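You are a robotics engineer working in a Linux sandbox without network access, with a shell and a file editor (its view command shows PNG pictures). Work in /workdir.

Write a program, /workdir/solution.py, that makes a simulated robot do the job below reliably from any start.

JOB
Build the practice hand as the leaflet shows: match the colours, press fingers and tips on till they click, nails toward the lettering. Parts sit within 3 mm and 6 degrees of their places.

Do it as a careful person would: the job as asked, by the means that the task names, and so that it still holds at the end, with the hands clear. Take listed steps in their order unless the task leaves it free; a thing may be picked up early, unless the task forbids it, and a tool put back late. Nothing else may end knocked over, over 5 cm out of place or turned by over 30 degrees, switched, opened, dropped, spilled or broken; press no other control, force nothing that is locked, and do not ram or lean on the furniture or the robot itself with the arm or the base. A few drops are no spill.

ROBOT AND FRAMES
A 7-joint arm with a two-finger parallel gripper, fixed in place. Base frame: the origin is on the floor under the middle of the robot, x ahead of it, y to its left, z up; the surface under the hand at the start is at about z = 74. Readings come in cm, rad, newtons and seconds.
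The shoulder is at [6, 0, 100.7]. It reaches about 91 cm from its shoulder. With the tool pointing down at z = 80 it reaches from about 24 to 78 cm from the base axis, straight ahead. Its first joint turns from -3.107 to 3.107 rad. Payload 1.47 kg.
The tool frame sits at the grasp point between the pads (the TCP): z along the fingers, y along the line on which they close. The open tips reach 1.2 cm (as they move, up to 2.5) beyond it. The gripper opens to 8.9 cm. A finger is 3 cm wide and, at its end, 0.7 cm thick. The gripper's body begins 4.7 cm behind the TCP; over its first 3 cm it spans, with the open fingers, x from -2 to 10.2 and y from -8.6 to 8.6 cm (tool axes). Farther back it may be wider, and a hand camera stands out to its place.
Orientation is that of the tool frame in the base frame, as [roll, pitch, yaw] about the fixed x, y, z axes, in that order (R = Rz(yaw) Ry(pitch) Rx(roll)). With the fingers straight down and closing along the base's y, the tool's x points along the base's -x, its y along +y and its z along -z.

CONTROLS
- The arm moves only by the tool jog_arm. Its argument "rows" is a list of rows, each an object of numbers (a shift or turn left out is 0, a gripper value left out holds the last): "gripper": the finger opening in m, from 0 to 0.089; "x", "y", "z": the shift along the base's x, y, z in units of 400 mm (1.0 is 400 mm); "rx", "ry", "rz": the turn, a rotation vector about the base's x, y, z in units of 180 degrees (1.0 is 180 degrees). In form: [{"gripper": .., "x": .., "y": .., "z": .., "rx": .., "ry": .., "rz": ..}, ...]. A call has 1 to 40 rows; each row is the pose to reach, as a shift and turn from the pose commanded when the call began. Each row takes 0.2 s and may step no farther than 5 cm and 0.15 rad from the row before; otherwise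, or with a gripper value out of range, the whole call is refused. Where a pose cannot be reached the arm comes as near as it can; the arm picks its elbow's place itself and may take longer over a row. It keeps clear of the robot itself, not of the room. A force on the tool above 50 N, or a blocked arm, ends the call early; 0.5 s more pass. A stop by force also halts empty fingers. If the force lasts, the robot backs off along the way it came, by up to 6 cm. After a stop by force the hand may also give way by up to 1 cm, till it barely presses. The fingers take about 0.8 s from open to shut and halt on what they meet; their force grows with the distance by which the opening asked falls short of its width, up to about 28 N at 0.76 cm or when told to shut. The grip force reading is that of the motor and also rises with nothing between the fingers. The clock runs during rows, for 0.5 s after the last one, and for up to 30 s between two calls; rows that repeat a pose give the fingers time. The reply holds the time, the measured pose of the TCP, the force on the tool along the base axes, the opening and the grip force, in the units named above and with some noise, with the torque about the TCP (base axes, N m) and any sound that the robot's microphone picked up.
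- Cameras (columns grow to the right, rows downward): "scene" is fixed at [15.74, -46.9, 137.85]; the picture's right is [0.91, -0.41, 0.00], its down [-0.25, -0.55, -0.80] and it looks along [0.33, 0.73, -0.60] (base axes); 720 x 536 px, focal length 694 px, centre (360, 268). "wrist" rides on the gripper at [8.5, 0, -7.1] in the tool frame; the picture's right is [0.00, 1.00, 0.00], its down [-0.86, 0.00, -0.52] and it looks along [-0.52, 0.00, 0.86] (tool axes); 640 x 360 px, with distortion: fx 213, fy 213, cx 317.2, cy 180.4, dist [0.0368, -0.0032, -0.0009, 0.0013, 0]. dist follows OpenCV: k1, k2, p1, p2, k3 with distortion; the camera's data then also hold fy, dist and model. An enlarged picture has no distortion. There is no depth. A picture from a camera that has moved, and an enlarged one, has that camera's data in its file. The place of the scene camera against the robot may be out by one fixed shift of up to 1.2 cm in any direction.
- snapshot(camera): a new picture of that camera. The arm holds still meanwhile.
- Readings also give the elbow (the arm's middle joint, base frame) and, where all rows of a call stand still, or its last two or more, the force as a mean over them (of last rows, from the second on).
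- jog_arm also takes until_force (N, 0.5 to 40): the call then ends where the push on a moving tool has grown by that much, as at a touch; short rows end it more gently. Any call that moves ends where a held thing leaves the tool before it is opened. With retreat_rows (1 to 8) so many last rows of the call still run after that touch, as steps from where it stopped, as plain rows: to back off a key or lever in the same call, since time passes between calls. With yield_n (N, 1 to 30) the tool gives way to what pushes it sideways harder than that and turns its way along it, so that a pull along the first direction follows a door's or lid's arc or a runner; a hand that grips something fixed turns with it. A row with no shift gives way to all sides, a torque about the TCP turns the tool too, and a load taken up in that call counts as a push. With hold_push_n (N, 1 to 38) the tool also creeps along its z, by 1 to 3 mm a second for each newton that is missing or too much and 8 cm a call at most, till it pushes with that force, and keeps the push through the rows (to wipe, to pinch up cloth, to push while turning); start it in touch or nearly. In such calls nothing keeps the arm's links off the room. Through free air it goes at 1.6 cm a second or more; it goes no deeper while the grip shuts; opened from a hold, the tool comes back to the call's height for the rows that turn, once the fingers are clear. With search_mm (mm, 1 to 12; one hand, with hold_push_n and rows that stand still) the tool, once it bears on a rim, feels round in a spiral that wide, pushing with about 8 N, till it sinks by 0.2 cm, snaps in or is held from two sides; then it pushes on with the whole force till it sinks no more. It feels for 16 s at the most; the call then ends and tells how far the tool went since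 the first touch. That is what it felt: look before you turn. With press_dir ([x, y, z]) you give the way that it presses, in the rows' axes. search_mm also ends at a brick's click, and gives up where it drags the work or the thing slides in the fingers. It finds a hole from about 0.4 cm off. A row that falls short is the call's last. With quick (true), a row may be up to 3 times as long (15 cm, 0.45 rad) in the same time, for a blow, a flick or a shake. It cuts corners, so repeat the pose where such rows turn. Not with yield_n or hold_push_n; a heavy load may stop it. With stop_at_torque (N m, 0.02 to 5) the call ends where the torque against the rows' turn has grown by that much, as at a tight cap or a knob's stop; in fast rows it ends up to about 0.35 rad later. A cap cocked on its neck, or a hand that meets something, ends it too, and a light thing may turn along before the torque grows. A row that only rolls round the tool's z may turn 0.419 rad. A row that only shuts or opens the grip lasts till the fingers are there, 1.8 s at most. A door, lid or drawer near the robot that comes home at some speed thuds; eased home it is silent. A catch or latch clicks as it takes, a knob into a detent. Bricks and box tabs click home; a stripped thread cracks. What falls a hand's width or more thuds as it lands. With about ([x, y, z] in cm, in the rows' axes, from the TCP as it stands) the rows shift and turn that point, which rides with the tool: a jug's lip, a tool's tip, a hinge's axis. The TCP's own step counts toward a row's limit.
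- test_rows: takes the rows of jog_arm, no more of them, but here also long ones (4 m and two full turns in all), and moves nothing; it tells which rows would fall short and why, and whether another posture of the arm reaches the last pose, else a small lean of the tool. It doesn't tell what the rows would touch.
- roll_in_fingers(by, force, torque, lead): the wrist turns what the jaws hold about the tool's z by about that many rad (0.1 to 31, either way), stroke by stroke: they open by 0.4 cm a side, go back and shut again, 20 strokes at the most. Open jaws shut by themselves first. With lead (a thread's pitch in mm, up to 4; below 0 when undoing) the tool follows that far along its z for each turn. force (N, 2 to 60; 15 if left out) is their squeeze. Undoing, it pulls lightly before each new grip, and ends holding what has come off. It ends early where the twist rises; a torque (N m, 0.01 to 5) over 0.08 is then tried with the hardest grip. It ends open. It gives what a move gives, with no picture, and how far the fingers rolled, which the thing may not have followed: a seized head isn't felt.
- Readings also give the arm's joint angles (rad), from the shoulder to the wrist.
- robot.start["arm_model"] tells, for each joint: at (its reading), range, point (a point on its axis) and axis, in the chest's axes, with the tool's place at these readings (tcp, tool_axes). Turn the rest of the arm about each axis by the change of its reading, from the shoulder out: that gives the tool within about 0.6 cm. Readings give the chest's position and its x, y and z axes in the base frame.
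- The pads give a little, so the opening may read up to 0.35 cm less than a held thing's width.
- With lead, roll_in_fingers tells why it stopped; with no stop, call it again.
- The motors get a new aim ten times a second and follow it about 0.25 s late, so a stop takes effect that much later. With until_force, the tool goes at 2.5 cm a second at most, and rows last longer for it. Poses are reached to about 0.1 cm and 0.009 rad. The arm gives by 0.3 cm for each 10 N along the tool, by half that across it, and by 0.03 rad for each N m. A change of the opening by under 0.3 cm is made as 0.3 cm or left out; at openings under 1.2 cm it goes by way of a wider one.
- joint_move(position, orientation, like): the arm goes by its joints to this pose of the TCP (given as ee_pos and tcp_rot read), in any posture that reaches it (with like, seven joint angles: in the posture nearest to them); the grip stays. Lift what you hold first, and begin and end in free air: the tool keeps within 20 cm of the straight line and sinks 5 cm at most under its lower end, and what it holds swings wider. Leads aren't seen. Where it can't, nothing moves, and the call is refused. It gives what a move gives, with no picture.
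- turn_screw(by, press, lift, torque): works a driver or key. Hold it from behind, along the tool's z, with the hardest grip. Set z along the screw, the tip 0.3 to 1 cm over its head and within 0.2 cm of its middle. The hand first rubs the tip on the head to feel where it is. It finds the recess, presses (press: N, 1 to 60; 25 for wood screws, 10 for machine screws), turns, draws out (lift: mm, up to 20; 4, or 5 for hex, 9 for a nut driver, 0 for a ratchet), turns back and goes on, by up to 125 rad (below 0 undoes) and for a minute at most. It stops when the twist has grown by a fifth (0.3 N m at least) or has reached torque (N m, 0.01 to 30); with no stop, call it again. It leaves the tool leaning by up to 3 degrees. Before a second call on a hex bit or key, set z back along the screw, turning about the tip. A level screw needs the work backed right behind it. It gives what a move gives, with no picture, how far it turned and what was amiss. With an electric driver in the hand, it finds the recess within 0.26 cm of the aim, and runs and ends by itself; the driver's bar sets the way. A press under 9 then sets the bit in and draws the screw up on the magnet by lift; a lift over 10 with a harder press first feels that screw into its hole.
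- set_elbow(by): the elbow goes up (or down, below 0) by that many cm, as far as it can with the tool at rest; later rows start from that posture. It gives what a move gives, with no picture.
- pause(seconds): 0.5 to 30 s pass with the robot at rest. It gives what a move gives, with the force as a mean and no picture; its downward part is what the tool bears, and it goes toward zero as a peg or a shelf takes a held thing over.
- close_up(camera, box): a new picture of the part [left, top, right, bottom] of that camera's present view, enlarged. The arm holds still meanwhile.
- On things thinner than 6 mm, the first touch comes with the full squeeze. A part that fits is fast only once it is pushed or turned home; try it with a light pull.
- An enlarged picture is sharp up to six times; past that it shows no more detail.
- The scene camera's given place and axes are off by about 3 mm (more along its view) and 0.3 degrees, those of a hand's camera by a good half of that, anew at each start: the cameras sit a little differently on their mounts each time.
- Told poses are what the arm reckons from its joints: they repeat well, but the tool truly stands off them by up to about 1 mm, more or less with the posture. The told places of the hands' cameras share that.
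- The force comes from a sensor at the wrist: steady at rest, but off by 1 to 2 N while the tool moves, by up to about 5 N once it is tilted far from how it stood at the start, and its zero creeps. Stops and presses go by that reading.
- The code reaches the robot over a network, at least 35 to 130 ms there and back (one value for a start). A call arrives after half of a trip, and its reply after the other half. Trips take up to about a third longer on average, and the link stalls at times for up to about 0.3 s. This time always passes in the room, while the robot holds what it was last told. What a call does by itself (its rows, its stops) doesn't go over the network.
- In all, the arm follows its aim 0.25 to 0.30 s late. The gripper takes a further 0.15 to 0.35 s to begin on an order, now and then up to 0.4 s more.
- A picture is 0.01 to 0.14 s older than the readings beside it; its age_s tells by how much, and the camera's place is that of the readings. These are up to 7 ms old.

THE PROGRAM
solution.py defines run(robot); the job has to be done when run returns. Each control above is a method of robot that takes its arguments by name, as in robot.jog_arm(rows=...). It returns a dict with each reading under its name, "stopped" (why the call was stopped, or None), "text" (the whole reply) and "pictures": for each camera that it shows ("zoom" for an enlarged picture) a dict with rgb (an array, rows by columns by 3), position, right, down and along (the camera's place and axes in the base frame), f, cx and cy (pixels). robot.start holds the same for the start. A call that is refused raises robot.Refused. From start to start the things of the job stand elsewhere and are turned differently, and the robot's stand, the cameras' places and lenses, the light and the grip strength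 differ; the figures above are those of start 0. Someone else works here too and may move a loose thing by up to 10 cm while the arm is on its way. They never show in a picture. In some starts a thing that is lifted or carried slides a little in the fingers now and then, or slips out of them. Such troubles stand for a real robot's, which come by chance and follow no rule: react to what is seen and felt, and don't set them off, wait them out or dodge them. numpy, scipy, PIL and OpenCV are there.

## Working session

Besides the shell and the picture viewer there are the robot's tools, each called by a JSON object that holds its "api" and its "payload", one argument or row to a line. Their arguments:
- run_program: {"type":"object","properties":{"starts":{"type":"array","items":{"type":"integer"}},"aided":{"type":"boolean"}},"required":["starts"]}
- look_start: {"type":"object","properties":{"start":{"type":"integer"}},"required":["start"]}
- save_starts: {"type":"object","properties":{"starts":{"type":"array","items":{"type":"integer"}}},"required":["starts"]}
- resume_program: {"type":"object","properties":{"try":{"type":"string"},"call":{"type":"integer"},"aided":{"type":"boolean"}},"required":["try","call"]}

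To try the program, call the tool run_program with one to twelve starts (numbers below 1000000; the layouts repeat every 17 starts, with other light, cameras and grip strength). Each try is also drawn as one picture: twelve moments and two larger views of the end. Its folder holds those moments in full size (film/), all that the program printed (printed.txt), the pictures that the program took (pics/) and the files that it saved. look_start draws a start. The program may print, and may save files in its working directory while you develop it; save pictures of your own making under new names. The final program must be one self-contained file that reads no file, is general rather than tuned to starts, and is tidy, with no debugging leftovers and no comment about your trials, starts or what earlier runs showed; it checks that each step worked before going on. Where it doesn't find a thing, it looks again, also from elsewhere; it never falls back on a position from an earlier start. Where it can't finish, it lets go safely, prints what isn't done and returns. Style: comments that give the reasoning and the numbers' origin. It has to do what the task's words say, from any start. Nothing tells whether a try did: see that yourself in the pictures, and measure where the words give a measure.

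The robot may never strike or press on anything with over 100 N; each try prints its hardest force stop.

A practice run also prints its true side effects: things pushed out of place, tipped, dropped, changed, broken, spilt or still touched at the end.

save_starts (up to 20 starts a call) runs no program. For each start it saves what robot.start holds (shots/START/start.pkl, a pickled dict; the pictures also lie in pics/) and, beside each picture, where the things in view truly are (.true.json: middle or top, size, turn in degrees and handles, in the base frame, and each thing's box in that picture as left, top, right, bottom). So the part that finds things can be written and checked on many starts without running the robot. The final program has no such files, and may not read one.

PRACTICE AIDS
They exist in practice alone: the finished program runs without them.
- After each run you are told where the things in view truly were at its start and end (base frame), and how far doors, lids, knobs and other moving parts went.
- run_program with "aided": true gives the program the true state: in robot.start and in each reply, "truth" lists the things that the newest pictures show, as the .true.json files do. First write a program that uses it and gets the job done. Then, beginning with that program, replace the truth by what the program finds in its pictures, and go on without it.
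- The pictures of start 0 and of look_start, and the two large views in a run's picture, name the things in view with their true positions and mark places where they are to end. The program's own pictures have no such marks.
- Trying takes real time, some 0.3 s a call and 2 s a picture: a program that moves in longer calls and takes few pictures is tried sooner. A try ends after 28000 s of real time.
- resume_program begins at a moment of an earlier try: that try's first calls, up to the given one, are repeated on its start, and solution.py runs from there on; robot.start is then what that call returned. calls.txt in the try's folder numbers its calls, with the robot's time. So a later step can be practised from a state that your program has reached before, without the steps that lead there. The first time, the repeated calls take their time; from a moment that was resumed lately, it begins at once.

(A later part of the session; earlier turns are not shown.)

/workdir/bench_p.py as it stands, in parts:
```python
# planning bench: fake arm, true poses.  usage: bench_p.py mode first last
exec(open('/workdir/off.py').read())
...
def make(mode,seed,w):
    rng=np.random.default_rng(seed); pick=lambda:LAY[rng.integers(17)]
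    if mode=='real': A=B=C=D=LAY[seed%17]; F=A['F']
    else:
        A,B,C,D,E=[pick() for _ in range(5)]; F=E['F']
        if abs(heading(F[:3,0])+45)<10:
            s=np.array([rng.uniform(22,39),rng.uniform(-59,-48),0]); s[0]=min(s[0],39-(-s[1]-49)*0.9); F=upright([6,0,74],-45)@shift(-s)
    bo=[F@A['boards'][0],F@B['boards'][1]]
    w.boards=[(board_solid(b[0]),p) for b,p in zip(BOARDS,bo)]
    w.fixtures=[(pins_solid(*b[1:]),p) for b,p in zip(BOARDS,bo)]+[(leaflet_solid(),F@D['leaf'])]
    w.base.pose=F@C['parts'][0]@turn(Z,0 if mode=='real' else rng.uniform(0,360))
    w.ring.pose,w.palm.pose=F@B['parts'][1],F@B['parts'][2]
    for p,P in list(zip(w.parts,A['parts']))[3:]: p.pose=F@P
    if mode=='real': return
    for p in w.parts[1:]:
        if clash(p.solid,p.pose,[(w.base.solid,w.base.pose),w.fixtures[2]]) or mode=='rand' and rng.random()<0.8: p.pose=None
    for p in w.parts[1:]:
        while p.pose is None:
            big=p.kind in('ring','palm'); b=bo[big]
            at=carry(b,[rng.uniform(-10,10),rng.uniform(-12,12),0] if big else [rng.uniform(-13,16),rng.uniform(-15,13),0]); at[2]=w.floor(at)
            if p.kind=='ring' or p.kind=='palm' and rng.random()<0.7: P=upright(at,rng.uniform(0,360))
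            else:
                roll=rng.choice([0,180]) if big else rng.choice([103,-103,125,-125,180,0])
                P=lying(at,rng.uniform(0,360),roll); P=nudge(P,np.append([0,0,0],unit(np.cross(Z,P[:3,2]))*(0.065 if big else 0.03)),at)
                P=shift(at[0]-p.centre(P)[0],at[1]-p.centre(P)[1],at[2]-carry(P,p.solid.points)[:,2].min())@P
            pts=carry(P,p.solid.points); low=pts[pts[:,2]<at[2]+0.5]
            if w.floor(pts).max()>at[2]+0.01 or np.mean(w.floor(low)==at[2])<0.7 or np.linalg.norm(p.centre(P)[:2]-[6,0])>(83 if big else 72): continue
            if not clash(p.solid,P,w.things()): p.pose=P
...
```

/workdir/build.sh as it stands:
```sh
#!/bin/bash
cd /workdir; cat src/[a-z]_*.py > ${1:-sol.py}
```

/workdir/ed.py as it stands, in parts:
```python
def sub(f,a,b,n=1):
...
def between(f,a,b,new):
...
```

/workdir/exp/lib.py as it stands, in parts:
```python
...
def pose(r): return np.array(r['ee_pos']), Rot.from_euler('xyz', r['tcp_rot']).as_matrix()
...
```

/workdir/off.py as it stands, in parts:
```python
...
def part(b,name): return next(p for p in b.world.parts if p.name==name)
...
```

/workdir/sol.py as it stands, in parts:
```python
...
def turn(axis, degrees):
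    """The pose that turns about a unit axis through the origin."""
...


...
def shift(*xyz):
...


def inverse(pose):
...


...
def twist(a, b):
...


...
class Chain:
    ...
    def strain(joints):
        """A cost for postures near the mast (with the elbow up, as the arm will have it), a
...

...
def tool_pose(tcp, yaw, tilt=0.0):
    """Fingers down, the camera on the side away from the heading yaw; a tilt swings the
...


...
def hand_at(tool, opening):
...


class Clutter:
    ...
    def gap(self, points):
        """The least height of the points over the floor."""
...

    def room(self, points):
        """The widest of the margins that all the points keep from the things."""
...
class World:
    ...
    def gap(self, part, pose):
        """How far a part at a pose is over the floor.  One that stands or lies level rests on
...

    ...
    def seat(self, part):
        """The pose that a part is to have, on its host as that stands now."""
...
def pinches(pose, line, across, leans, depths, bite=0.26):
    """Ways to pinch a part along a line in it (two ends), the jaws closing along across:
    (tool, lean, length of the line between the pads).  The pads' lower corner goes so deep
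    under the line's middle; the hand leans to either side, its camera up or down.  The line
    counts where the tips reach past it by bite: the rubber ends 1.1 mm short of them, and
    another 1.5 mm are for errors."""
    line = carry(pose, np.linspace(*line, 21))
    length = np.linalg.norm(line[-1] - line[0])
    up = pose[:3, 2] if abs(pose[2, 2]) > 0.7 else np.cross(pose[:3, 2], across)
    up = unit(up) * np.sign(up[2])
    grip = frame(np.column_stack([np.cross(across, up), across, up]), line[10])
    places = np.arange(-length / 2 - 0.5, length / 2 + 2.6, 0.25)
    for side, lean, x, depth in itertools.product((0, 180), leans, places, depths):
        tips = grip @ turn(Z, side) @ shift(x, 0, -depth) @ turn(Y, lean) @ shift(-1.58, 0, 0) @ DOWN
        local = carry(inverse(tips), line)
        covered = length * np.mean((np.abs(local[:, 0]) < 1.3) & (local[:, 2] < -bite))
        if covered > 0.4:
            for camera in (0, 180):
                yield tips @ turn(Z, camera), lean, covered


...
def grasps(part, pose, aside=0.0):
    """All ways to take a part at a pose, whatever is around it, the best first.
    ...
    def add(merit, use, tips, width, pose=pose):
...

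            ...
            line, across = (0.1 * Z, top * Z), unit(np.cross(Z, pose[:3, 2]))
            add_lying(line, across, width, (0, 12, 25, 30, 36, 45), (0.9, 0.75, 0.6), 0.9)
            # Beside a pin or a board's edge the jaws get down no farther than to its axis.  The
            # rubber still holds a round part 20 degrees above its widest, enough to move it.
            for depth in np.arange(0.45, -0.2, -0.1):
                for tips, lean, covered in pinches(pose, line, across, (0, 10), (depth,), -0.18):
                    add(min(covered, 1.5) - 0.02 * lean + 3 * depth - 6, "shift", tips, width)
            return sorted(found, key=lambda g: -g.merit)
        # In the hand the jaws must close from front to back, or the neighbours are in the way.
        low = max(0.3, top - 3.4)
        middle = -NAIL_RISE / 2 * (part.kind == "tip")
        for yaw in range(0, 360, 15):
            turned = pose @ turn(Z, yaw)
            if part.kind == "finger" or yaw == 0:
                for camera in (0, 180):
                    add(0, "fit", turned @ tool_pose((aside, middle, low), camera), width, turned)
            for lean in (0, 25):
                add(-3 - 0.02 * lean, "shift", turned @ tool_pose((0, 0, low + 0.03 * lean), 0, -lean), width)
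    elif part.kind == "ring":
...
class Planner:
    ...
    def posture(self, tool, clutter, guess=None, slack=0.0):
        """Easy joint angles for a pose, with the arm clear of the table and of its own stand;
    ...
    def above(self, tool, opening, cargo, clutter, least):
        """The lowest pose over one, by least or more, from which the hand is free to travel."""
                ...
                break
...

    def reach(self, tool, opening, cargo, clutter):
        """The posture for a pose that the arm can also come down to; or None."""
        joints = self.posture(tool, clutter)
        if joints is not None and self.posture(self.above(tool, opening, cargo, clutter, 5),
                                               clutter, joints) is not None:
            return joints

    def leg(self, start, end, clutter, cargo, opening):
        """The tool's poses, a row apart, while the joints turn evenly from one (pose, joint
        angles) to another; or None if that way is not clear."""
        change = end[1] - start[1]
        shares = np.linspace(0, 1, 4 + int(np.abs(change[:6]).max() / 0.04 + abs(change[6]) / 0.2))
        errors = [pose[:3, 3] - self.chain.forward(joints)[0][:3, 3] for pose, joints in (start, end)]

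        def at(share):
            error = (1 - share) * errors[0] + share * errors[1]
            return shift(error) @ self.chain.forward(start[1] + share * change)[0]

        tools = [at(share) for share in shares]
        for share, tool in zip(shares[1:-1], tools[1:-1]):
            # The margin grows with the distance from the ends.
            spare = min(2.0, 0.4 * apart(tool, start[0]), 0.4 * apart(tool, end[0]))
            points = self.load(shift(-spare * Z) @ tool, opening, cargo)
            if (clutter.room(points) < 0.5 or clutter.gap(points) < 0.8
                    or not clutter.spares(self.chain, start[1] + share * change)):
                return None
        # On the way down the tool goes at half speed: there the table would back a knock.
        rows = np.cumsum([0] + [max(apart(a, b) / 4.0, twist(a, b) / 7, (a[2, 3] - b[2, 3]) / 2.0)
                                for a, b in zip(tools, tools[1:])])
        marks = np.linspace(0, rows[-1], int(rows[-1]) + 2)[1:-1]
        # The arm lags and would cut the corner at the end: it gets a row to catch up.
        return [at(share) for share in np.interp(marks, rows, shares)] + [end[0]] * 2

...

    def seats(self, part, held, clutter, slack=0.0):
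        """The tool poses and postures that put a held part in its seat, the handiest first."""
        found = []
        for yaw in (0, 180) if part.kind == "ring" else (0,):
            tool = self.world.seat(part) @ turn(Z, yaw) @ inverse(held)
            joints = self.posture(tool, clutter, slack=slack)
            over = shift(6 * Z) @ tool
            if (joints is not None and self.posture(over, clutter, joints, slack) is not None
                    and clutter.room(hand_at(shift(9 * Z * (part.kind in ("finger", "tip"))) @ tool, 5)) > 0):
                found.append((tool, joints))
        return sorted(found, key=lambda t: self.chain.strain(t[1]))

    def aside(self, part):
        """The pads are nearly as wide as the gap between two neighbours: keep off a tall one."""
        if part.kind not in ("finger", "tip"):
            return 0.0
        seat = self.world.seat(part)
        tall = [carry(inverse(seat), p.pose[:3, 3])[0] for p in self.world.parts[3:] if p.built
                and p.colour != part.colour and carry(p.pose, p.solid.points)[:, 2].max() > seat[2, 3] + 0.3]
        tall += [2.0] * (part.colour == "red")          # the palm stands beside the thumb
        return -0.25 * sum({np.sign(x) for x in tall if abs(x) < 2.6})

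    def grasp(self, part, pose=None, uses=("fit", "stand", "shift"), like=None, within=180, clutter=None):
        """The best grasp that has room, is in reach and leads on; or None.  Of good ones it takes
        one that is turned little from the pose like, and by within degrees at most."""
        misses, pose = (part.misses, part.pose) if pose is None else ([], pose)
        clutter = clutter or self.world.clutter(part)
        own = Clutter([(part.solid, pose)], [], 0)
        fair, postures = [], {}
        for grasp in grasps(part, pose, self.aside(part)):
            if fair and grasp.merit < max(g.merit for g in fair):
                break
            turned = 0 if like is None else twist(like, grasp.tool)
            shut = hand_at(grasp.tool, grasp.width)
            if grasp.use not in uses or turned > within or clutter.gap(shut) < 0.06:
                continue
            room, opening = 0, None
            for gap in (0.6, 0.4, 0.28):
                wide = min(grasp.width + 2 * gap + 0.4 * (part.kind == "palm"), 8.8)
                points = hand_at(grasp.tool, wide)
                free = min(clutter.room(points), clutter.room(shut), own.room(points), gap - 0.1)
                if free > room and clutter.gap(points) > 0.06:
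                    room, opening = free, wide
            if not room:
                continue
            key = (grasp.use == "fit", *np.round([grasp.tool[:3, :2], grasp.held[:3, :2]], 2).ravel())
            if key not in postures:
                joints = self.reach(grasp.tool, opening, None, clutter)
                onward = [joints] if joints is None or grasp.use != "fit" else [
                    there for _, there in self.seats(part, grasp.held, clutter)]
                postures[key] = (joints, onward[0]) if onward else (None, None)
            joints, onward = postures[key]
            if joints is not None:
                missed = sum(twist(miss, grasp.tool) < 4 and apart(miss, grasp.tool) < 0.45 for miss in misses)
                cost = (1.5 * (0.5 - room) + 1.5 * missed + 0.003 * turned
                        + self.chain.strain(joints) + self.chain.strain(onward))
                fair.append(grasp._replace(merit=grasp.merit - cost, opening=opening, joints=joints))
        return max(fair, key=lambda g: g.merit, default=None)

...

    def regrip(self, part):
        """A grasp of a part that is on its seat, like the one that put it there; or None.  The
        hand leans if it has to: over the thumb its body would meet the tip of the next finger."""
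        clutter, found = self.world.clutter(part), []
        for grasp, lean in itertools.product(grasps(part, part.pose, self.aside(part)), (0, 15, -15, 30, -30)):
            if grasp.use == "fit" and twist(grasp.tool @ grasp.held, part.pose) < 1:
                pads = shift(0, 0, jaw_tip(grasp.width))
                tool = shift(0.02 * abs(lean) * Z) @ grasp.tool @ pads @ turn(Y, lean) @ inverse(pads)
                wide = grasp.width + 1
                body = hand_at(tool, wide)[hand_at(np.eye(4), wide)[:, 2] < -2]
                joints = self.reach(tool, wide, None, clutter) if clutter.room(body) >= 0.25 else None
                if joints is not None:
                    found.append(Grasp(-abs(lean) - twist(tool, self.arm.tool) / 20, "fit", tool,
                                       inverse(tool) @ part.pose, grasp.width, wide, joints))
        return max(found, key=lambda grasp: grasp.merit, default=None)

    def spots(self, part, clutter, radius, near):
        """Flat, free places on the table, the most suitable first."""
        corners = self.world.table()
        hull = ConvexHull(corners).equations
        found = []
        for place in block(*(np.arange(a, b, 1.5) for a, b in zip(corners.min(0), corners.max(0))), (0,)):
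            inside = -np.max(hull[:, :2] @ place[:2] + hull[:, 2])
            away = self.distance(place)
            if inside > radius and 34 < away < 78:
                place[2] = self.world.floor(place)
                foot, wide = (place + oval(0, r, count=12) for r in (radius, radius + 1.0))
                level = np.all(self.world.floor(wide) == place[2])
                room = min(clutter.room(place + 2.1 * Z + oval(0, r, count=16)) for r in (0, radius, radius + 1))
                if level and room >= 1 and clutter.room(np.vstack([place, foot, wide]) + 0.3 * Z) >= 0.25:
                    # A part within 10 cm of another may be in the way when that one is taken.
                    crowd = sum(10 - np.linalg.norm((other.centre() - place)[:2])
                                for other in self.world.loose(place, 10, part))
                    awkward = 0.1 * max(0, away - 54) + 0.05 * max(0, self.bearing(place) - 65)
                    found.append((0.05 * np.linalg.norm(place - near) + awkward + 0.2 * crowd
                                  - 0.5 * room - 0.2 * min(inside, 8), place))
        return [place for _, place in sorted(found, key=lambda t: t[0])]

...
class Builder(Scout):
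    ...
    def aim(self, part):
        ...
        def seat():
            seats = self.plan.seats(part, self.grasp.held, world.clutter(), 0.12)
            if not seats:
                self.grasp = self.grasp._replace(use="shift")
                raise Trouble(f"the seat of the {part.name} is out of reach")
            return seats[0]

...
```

```bash
cd /workdir && cp -r src src_bak4 && cat > /tmp/e1.py <<'E'
from ed import *
sub('h','''        # In the hand the jaws must close from front to back, or the neighbours are in the way.
''','''        # In the hand the jaws must close from front to back, or the neighbours are in the way.
        # A lean lengthens the arm's reach by 4 mm a degree, and gets the body off a tall neighbour.
''')
sub('h','''                for camera in (0, 180):
                    add(0, "fit", turned @ tool_pose((aside, middle, low), camera), width, turned)
''','''                for camera, lean in itertools.product((0, 180), (0, 8, -8, 16, -16, 28, -28)):
                    tips = turned @ tool_pose((aside, middle, low + 0.02 * abs(lean)), camera, lean)
                    add(-0.1 * abs(lean), "fit", tips, width, turned)
''')
between('h','    def reach(self','    def leg(','''    def reach(self, tool, opening, cargo, clutter, slack=0.0):
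        """The posture for a pose that the arm can also come down to; or None."""
        joints = self.posture(tool, clutter, slack=slack)
        if joints is not None and self.posture(self.above(tool, opening, cargo, clutter, 5),
                                               clutter, joints, slack) is not None:
            return joints

''')
between('h','    def seats(self','    def aside(','''    def at_seat(self, tool, opening, cargo, clutter, slack=0.0):
        """The posture for a pose at a seat; or None.  There the jaws graze the neighbours, so
        only the hand behind them has to have room."""
        behind = hand_at(np.eye(4), opening)[:, 2] < -2
        if clutter.room(hand_at(tool, opening)[behind]) >= 0.25:
            return self.reach(tool, opening, cargo, clutter, slack)

    def seats(self, part, grasp, clutter, slack=0.0):
        """The tool poses and postures that put a held part in its seat, the handiest first."""
        tools = [self.world.seat(part) @ turn(Z, yaw) @ inverse(grasp.held)
                 for yaw in ((0, 180) if part.kind == "ring" else (0,))]
        found = [(tool, self.at_seat(tool, grasp.width + 1, (part.solid, grasp.held), clutter, slack))
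                 for tool in tools]
        return sorted((seat for seat in found if seat[1] is not None), key=lambda t: self.chain.strain(t[1]))

''')
sub('h','''            key = (grasp.use == "fit", *np.round([grasp.tool[:3, :2], grasp.held[:3, :2]], 2).ravel())
            if key not in postures:
                joints = self.reach(grasp.tool, opening, None, clutter)
                onward = [joints] if joints is None or grasp.use != "fit" else [
                    there for _, there in self.seats(part, grasp.held, clutter)]
                postures[key] = (joints, onward[0]) if onward else (None, None)
            joints, onward = postures[key]
            if joints is not None:
''','''            # Grasps that differ only by a shift share their postures.
            here, there = (tuple(np.round(pose[:3, :2], 2).ravel()) for pose in (grasp.tool, grasp.held))
            if grasp.use == "fit" and there not in onward:
                onward[there] = [joints for _, joints in self.seats(part, grasp, clutter)][:1]
            if grasp.use == "fit" and not onward[there]:
                continue
            if here not in postures:
                postures[here] = self.reach(grasp.tool, opening, None, clutter)
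            joints = postures[here]
            if joints is not None:
''')
sub('h','''                cost = (1.5 * (0.5 - room) + 1.5 * missed + 0.003 * turned
                        + self.chain.strain(joints) + self.chain.strain(onward))
''','''                cost = (1.5 * (0.5 - room) + 1.5 * missed + 0.003 * turned + self.chain.strain(joints)
                        + self.chain.strain(onward[there][0] if grasp.use == "fit" else joints))
''')
sub('h','fair, postures = [], {}','fair, postures, onward = [], {}, {}')
between('h','    def regrip(self','    def spots(','''    def regrip(self, part):
        """A grasp of a part that is on its seat, like the one that put it there; or None."""
        clutter, found = self.world.clutter(part), []
        for grasp in grasps(part, part.pose, self.aside(part)):
            if grasp.use == "fit" and twist(grasp.tool @ grasp.held, part.pose) < 1:
                joints = self.at_seat(grasp.tool, grasp.width + 1, None, clutter)
                if joints is not None:
                    found.append(grasp._replace(merit=grasp.merit - twist(grasp.tool, self.arm.tool) / 200,
                                                opening=grasp.width + 1, joints=joints))
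        return max(found, key=lambda grasp: grasp.merit, default=None)

''')
sub('j','self.plan.seats(part, self.grasp.held, world.clutter(), 0.12)','self.plan.seats(part, self.grasp, world.clutter(), 0.12)')
sub('bench_p.py','''    if mode=='real': return
''','''    for p in w.parts[1:]:
        if w.gap(p,p.pose)<-0.15: p.pose=shift(-w.gap(p,p.pose)*Z)@p.pose
    if mode=='real': return
''')
E
cat ed.py; ./x /tmp/e1.py && ./build.sh && time python3 bench_p.py real 0 17 2
```

```text
def sub(f,a,b,n=1):
    f='/workdir/'+(f if '/' in f else 'src/'+[x for x in __import__('os').listdir('/workdir/src') if x.startswith(f+'_')][0])
    s=open(f).read(); assert s.count(a)==n,(f,a,s.count(a)); open(f,'w').write(s.replace(a,b))
def between(f,a,b,new):
    f='/workdir/'+(f if '/' in f else 'src/'+[x for x in __import__('os').listdir('/workdir/src') if x.startswith(f+'_')][0])
    s=open(f).read(); assert s.count(a)==1,(f,a,s.count(a)); i=s.index(a); j=len(s) if b is None else s.index(b,i+1); open(f,'w').write(s[:i]+new+s[j:])Traceback (most recent call last):
  File "<string>", line 1, in <module>
    exec(open('/tmp/e1.py').read())
    ~~~~^^^^^^^^^^^^^^^^^^^^^^^^^^^
  File "<string>", line 74, in <module>
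  File "/workdir/ed.py", line 2, in sub
    f='/workdir/'+(f if '/' in f else 'src/'+[x for x in __import__('os').listdir('/workdir/src') if x.startswith(f+'_')][0])
                                             ~~~~~~~~~~~~~~~~~~~~~~~~~~~~~~~~~~~~~~~~~~~~~~~~~~~~~~~~~~~~~~~~~~~~~~~~~~~~^^^
IndexError: list index out of range
```

```bash
cd /workdir && cat > /tmp/e1.py <<'E'
from ed import *
sub('./bench_p.py','''    if mode=='real': return
''','''    for p in w.parts[1:]:
        if w.gap(p,p.pose)<-0.15: p.pose=shift(-w.gap(p,p.pose)*Z)@p.pose
    if mode=='real': return
''')
E
./x /tmp/e1.py && ./build.sh && time python3 bench_p.py real 0 17 2
```

```text
real 0 ok cpu 37 grasps 21 shifts 1 J1 0.81  
real 1 ok cpu 56 grasps 25 shifts 3 J1 1.80  
real 2 ok cpu 43 grasps 23 shifts 2 J1 0.92  
real 3 ok cpu 66 grasps 26 shifts 4 J1 1.38  
real 4 ok cpu 57 grasps 25 shifts 3 J1 1.67  
real 5 ok cpu 41 grasps 23 shifts 1 J1 1.66  
real 6 ok cpu 41 grasps 24 shifts 2 J1 1.54  
real 7 ok cpu 37 grasps 22 shifts 1 J1 1.63  
real 8 ok cpu 39 grasps 23 shifts 1 J1 1.84  
real 9 ok cpu 36 grasps 22 shifts 0 J1 1.84  
real 10 ok cpu 49 grasps 25 shifts 3 J1 0.96  
real 11 ok cpu 46 grasps 25 shifts 3 J1 0.89  
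real 12 ok cpu 40 grasps 23 shifts 2 J1 1.67  
real 14 ok cpu 52 grasps 26 shifts 4 J1 1.70  
real 13 ok cpu 68 grasps 31 shifts 8 J1 1.72  
real 16 ok cpu 37 grasps 21 shifts 1 J1 1.81  
real 15 ok cpu 54 grasps 26 shifts 4 J1 1.48  
real	6m45.849s
user	13m6.614s
sys	0m12.247s
```

```bash
cd /workdir && ./mk.sh "" && cp sol.py /tmp/sol_a.py && (nohup nice python3 bench_p.py mix 0 30 1 > /tmp/mix1.txt 2>&1 &) ; cat mk.sh sm.sh
```

```text
#!/bin/bash
# mk.sh [STOP part name] [resume run] [call]: dev build with tracing into solution.py
cd /workdir; ./build.sh; 
( cat sol.py exp/trace.py; echo "STOP='$1'"; if [ -n "$2" ]; then echo "RESUME=('$2',$3)"; else echo "RESUME=None"; fi ) > solution.py; python3 -c "import ast;ast.parse(open('solution.py').read())"
#!/bin/bash
# sm.sh run: short summary of a run
grep -E "====|PRINT|REFUSED|END|Error|jaws|heard': 'thud|slid \[[^]]*\]$" runs/$1/log.txt | cut -c1-${2:-130} | sed -E 's/ cpu [0-9]+$//' | awk '/====/{printf "\n%s %s %s %s:",$1,$2,$5,($6 ~ /^[0-9]/ ? "" : $6);next} /slid/{printf " %s%s%s",$4,","$5,","$6;next} {printf "\n      %s",$0}'; echo
```

{"api": "run_program", "payload": {
  "starts": [13,5,1,8],
  "aided": true
}}

```text
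start 13: the program ran to its end; ended at 1802 s after 1572 calls; force stops 0; side effects: none; picture: runs/028_start13/film.png
truly, at the start (base frame, cm): hand base middle [23.3, 57.8, 76.7], turned 156.0 degrees; wrist ring middle [24.3, 80.1, 75.3], turned 122.0 degrees; plastic palm middle [0.0, 66.9, 75.5], turned 164.0 degrees; plastic thumb middle [53.7, 42.0, 75.0], turned -70.0 degrees; red nailed fingertip middle [52.1, 37.3, 74.9], turned -71.0 degrees; orange pegged finger middle [37.0, 46.1, 75.7], turned -24.0 degrees; orange nailed fingertip middle [41.9, 42.5, 75.6], turned 120.0 degrees; green pegged finger middle [37.0, 35.8, 75.7], turned -31.0 degrees; green nailed fingertip middle [58.1, 40.3, 74.8], turned 75.0 degrees; blue pegged finger middle [60.1, 44.7, 74.9], turned 111.0 degrees; blue nailed fingertip middle [39.0, 53.9, 75.6], turned 178.0 degrees; purple pegged finger middle [32.2, 41.7, 75.6], turned 127.0 degrees; purple nailed fingertip middle [44.4, 44.5, 75.5], turned -60.0 degrees; parts board middle [42.4, 46.7, 74.8], turned -45.0 degrees
truly, at the end (base frame, cm): hand base middle [23.3, 57.8, 76.7], turned 156.0 degrees; wrist ring middle [23.4, 57.8, 76.5], turned 156.0 degrees; plastic palm middle [24.6, 57.2, 82.2], turned 156.0 degrees; plastic thumb middle [29.0, 55.2, 84.5], turned 174.0 degrees; red nailed fingertip middle [29.0, 55.3, 86.8], turned 155.0 degrees; orange pegged finger middle [26.4, 56.4, 88.9], turned 54.0 degrees; orange nailed fingertip middle [26.4, 56.5, 92.2], turned 153.0 degrees; green pegged finger middle [24.3, 57.3, 89.5], turned 127.0 degrees; green nailed fingertip middle [24.4, 57.4, 93.4], turned 154.0 degrees; blue pegged finger middle [22.3, 58.2, 89.1], turned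 176.0 degrees; blue nailed fingertip middle [22.4, 58.3, 92.7], turned 155.0 degrees; purple pegged finger middle [20.3, 59.1, 88.2], turned -85.0 degrees; purple nailed fingertip middle [20.3, 59.2, 90.8], turned 155.0 degrees; parts board middle [42.4, 46.7, 74.8], turned -45.0 degrees
Trying again: the palm has moved
Trying again: the palm has moved
Trying again: the jaws missed the palm
Trying again: the palm has moved
Trying again: the jaws missed the palm
Trying again: the jaws missed the palm
Trying again: the palm has moved
Trying again: too little room to take the palm that way
Trying again: the palm has moved
Trying again: the red finger has moved
Trying again: stopped in row 10: the held thing left the tool; the commanded pose is now the measured one
Trying again: the red tip has moved
Trying again: the red tip has moved
Trying again: the red tip has moved
Trying again: the orange finger does not meet the table where it should
Trying again: the purple tip has moved
The hand is built.

start 5: the program ran to its end; ended at 1070 s after 875 calls; force stops 0; side effects: none; picture: runs/028_start5/film.png
truly, at the start (base frame, cm): hand base middle [30.1, 60.8, 76.7], turned 49.0 degrees; wrist ring middle [10.4, 65.4, 75.5], turned 15.0 degrees; plastic palm middle [8.5, 77.6, 79.8], turned -135.0 degrees; plastic thumb middle [48.2, 51.0, 75.8], turned -131.0 degrees; red nailed fingertip middle [53.2, 33.5, 74.9], turned 73.0 degrees; orange pegged finger middle [45.1, 39.4, 75.7], turned -97.0 degrees; orange nailed fingertip middle [42.6, 30.8, 75.6], turned -110.0 degrees; green pegged finger middle [45.7, 57.6, 75.5], turned 70.0 degrees; green nailed fingertip middle [58.6, 36.4, 74.8], turned -130.0 degrees; blue pegged finger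 middle [47.4, 26.5, 74.9], turned -121.0 degrees; blue nailed fingertip middle [40.1, 52.2, 74.9], turned -123.0 degrees; purple pegged finger middle [48.2, 45.6, 75.6], turned -89.0 degrees; purple nailed fingertip middle [52.3, 28.0, 74.7], turned 91.0 degrees; parts board middle [46.0, 43.1, 74.8], turned -45.0 degrees
truly, at the end (base frame, cm): hand base middle [30.2, 60.8, 76.7], turned 49.0 degrees; wrist ring middle [30.1, 60.7, 76.5], turned 51.0 degrees; plastic palm middle [29.3, 59.7, 82.2], turned 50.0 degrees; plastic thumb middle [26.2, 55.9, 84.5], turned -175.0 degrees; red nailed fingertip middle [26.2, 55.9, 86.8], turned 50.0 degrees; orange pegged finger middle [28.0, 58.2, 88.9], turned 164.0 degrees; orange nailed fingertip middle [28.1, 58.2, 92.2], turned 51.0 degrees; green pegged finger middle [29.4, 59.9, 89.5], turned 26.0 degrees; green nailed fingertip middle [29.5, 59.8, 93.4], turned 52.0 degrees; blue pegged finger middle [30.8, 61.6, 89.1], turned -83.0 degrees; blue nailed fingertip middle [30.9, 61.5, 92.7], turned 52.0 degrees; purple pegged finger middle [32.2, 63.3, 88.2], turned 64.0 degrees; purple nailed fingertip middle [32.3, 63.2, 90.8], turned 48.0 degrees; parts board middle [15.5, 72.4, 75.2], turned -44.0 degrees; practice hand leaflet middle [51.9, 77.2, 87.3], turned -52.0 degrees; parts board middle [46.0, 43.1, 74.8], turned -45.0 degrees
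The hand is built.

start 1: the program ran to its end; ended at 1098 s after 966 calls; force stops 1, the hardest at 50 N; side effects: none; picture: runs/028_start1/film.png
truly, at the start (base frame, cm): hand base middle [8.2, 61.0, 76.7], turned 159.0 degrees; wrist ring middle [-6.7, 71.1, 75.5], turned -23.0 degrees; plastic palm middle [-0.3, 77.1, 79.8], turned 138.0 degrees; plastic thumb middle [36.4, 37.0, 75.0], turned -64.0 degrees; red nailed fingertip middle [29.4, 42.1, 75.7], turned -114.0 degrees; orange pegged finger middle [22.6, 46.1, 75.7], turned 67.0 degrees; orange nailed fingertip middle [34.8, 51.0, 75.6], turned 64.0 degrees; green pegged finger middle [21.8, 57.1, 74.9], turned 114.0 degrees; green nailed fingertip middle [23.6, 40.1, 75.6], turned -78.0 degrees; blue pegged finger middle [36.0, 31.2, 74.9], turned 18.0 degrees; blue nailed fingertip middle [16.3, 41.5, 75.6], turned -23.0 degrees; purple pegged finger middle [43.8, 42.2, 74.8], turned -8.0 degrees; purple nailed fingertip middle [39.5, 39.6, 74.8], turned 148.0 degrees; parts board middle [28.3, 46.7, 74.8], turned -45.0 degrees
truly, at the end (base frame, cm): hand base middle [8.2, 61.0, 76.7], turned 159.0 degrees; wrist ring middle [8.2, 61.0, 76.5], turned 158.0 degrees; plastic palm middle [9.5, 60.4, 82.2], turned 158.0 degrees; plastic thumb middle [14.0, 58.6, 84.5], turned 172.0 degrees; red nailed fingertip middle [14.0, 58.7, 86.8], turned 158.0 degrees; orange pegged finger middle [11.3, 59.7, 88.9], turned -27.0 degrees; orange nailed fingertip middle [11.3, 59.8, 92.2], turned 154.0 degrees; green pegged finger middle [9.2, 60.5, 89.5], turned 45.0 degrees; green nailed fingertip middle [9.2, 60.6, 93.4], turned 157.0 degrees; blue pegged finger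 middle [7.2, 61.4, 89.1], turned 28.0 degrees; blue nailed fingertip middle [7.2, 61.4, 92.7], turned 157.0 degrees; purple pegged finger middle [5.1, 62.2, 88.2], turned 169.0 degrees; purple nailed fingertip middle [5.2, 62.3, 90.8], turned 160.0 degrees; parts board middle [28.3, 46.7, 74.8], turned -45.0 degrees; practice hand leaflet middle [29.1, 82.1, 87.3], turned -41.0 degrees; parts board middle [-3.2, 78.1, 75.2], turned -45.0 degrees
Trying again: the red tip has moved
Trying again: the red tip has moved
The hand is built.

start 8: the program ran to its end; ended at 1004 s after 898 calls; force stops 0; side effects: none; picture: runs/028_start8/film.png
truly, at the start (base frame, cm): hand base middle [20.3, 59.5, 76.7], turned -50.0 degrees; wrist ring middle [-4.1, 77.3, 75.3], turned -175.0 degrees; plastic palm middle [10.8, 72.1, 79.8], turned 17.0 degrees; plastic thumb middle [38.8, 40.9, 75.9], turned 113.0 degrees; red nailed fingertip middle [40.5, 33.2, 75.7], turned -147.0 degrees; orange pegged finger middle [52.1, 34.5, 74.9], turned 57.0 degrees; orange nailed fingertip middle [35.1, 45.3, 75.6], turned -147.0 degrees; green pegged finger middle [25.5, 43.5, 75.7], turned 76.0 degrees; green nailed fingertip middle [44.5, 25.5, 74.8], turned 8.0 degrees; blue pegged finger middle [43.0, 37.7, 75.7], turned 31.0 degrees; blue nailed fingertip middle [27.3, 31.4, 75.6], turned 45.0 degrees; purple pegged finger middle [47.3, 30.1, 74.8], turned -160.0 degrees; purple nailed fingertip middle [37.5, 37.4, 75.5], turned 82.0 degrees; parts board middle [35.4, 39.6, 74.8], turned -45.0 degrees
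truly, at the end (base frame, cm): hand base middle [20.3, 59.6, 76.7], turned -50.0 degrees; wrist ring middle [20.3, 59.6, 76.5], turned 130.0 degrees; plastic palm middle [19.4, 60.6, 82.2], turned -50.0 degrees; plastic thumb middle [16.3, 64.3, 84.5], turned -136.0 degrees; red nailed fingertip middle [16.3, 64.3, 86.9], turned -50.0 degrees; orange pegged finger middle [18.2, 62.1, 88.9], turned -16.0 degrees; orange nailed fingertip middle [18.2, 62.1, 92.2], turned -49.0 degrees; green pegged finger middle [19.6, 60.4, 89.5], turned -57.0 degrees; green nailed fingertip middle [19.6, 60.4, 93.4], turned -48.0 degrees; blue pegged finger middle [21.0, 58.7, 89.1], turned -94.0 degrees; blue nailed fingertip middle [21.0, 58.7, 92.7], turned -50.0 degrees; purple pegged finger middle [22.4, 57.0, 88.2], turned 16.0 degrees; purple nailed fingertip middle [22.4, 57.0, 90.9], turned -50.0 degrees; practice hand leaflet middle [34.8, 78.5, 87.3], turned -54.0 degrees; parts board middle [3.9, 71.1, 75.2], turned -45.0 degrees; parts board middle [35.4, 39.6, 74.8], turned -45.0 degrees
Trying again: the green tip has moved
Trying again: the purple tip has moved
The hand is built.
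```

```bash
cd /workdir && cat /tmp/mix1.txt; cat lg.sh; ./sm.sh 028_start13 | head -60
```

```text
mix 0 ok cpu 57 grasps 25 shifts 3 J1 1.56  
mix 1 ok cpu 43 grasps 23 shifts 1 J1 1.01  
mix 2 ok cpu 62 grasps 26 shifts 4 J1 1.58  
mix 3 ok cpu 68 grasps 29 shifts 7 J1 1.63  
mix 4 ok cpu 43 grasps 22 shifts 1 J1 1.59  
mix 5 ok cpu 69 grasps 28 shifts 5 J1 1.70  
mix 6 ok cpu 55 grasps 24 shifts 3 J1 1.70  
mix 7 ok cpu 44 grasps 22 shifts 2 J1 1.53  
mix 8 ok cpu 45 grasps 23 shifts 2 J1 0.93  
mix 9 ok cpu 45 grasps 23 shifts 2 J1 1.91  
mix 10 ok cpu 51 grasps 25 shifts 3 J1 1.60  
mix 11 ok cpu 43 grasps 23 shifts 2 J1 1.00  
mix 12 ok cpu 59 grasps 25 shifts 3 J1 1.57  
mix 13 ok cpu 75 grasps 26 shifts 4 J1 1.63  
mix 14 ok cpu 47 grasps 23 shifts 2 J1 2.00  
mix 15 ok cpu 56 grasps 25 shifts 3 J1 1.75  
mix 16 ok cpu 46 grasps 23 shifts 1 J1 1.67  
mix 17 ok cpu 50 grasps 24 shifts 3 J1 1.67  
mix 18 ok cpu 50 grasps 24 shifts 2 J1 1.52  
mix 19 ok cpu 62 grasps 25 shifts 3 J1 1.50  
mix 20 FAIL palm cpu 13 grasps 1 shifts 0 J1 1.65 {'no way to take the palm': 8} 
mix 21 ok cpu 44 grasps 23 shifts 0 J1 1.77  
mix 22 ok cpu 55 grasps 26 shifts 4 J1 1.60  ['no late regrip red tip']
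mix 23 ok cpu 37 grasps 21 shifts 1 J1 1.79  
mix 24 ok cpu 49 grasps 24 shifts 2 J1 1.90  
mix 25 ok cpu 50 grasps 24 shifts 2 J1 1.59  
mix 26 ok cpu 68 grasps 27 shifts 5 J1 1.79  
mix 27 ok cpu 41 grasps 21 shifts 1 J1 1.96  
mix 28 ok cpu 78 grasps 28 shifts 6 J1 1.54  
mix 29 ok cpu 67 grasps 26 shifts 4 J1 1.58  
#!/bin/bash
# lg.sh run [from call] [to call] [all]: the log of a run
f=runs/$1/log.txt; awk -v a=${2:-0} -v b=${3:-99999} '($1+0>=a && $1+0<=b) || $1 !~ /^[0-9]+$/' $f | sed -E "s/\{'stops so far[^}]*\}//" | if [ -n "$4" ]; then cat; else grep -v -E '^[0-9]+ t[0-9]+   \. (jog [0-9]+|joi )  \[.*[0-9]  $| cfm |^ '; fi | cut -c1-190

0 t0 ring :
      10 t11 jaws 0.75 [0.17 0.04 0.16] [-0.02,0.09,3.41]
119 t128 palm :
      155 t170 PRINT Trying again: the palm has moved
      222 t248 PRINT Trying again: the palm has moved
      299 t331 PRINT Trying again: the jaws missed the palm
      336 t372 PRINT Trying again: the palm has moved
      383 t436 PRINT Trying again: the jaws missed the palm
      403 t455 PRINT Trying again: the jaws missed the palm
      440 t494 PRINT Trying again: the palm has moved
      487 t558 PRINT Trying again: too little room to take the palm that way
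      551 t629 PRINT Trying again: the palm has moved [0.04,0.04,0.01]
582 t661 red finger:
      593 t672 PRINT Trying again: the red finger has moved [0.13,0.02,0.03]
685 t770 red tip:
      708 t796   . jog 10  [49.95 29.35 89.02] F [0.0 0.5 -0.5] o 0.00 21.40  stopped in row 10: the held thing left the tool {'heard': 
      708 t796 PRINT Trying again: stopped in row 10: the held thing left the tool; the commanded pose is now the measured one
      743 t832 PRINT Trying again: the red tip has moved
      766 t853 PRINT Trying again: the red tip has moved
      789 t875 PRINT Trying again: the red tip has moved [0.17,-0.01,0.79]
855 t947 orange finger:
      881 t979 PRINT Trying again: the orange finger does not meet the table where it should [0.07,0.01,0.11]
957 t1075 green finger: [0.09,-0.00,0.10]
1026 t1158 blue finger: [0.06,0.04,0.08]
1121 t1272 purple finger: [0.01,0.04,0.09]
1188 t1349 orange tip: [0.05,0.01,0.90]
1259 t1435 green tip: [0.03,0.03,0.89]
1331 t1528 blue tip: [-0.03,0.05,0.81]
1427 t1642 purple tip:
      1492 t1714 PRINT Trying again: the purple tip has moved [0.03,0.14,0.77]
1556 t1790 None :
      1572 t1802 PRINT The hand is built.
      1572 t1802 END
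```

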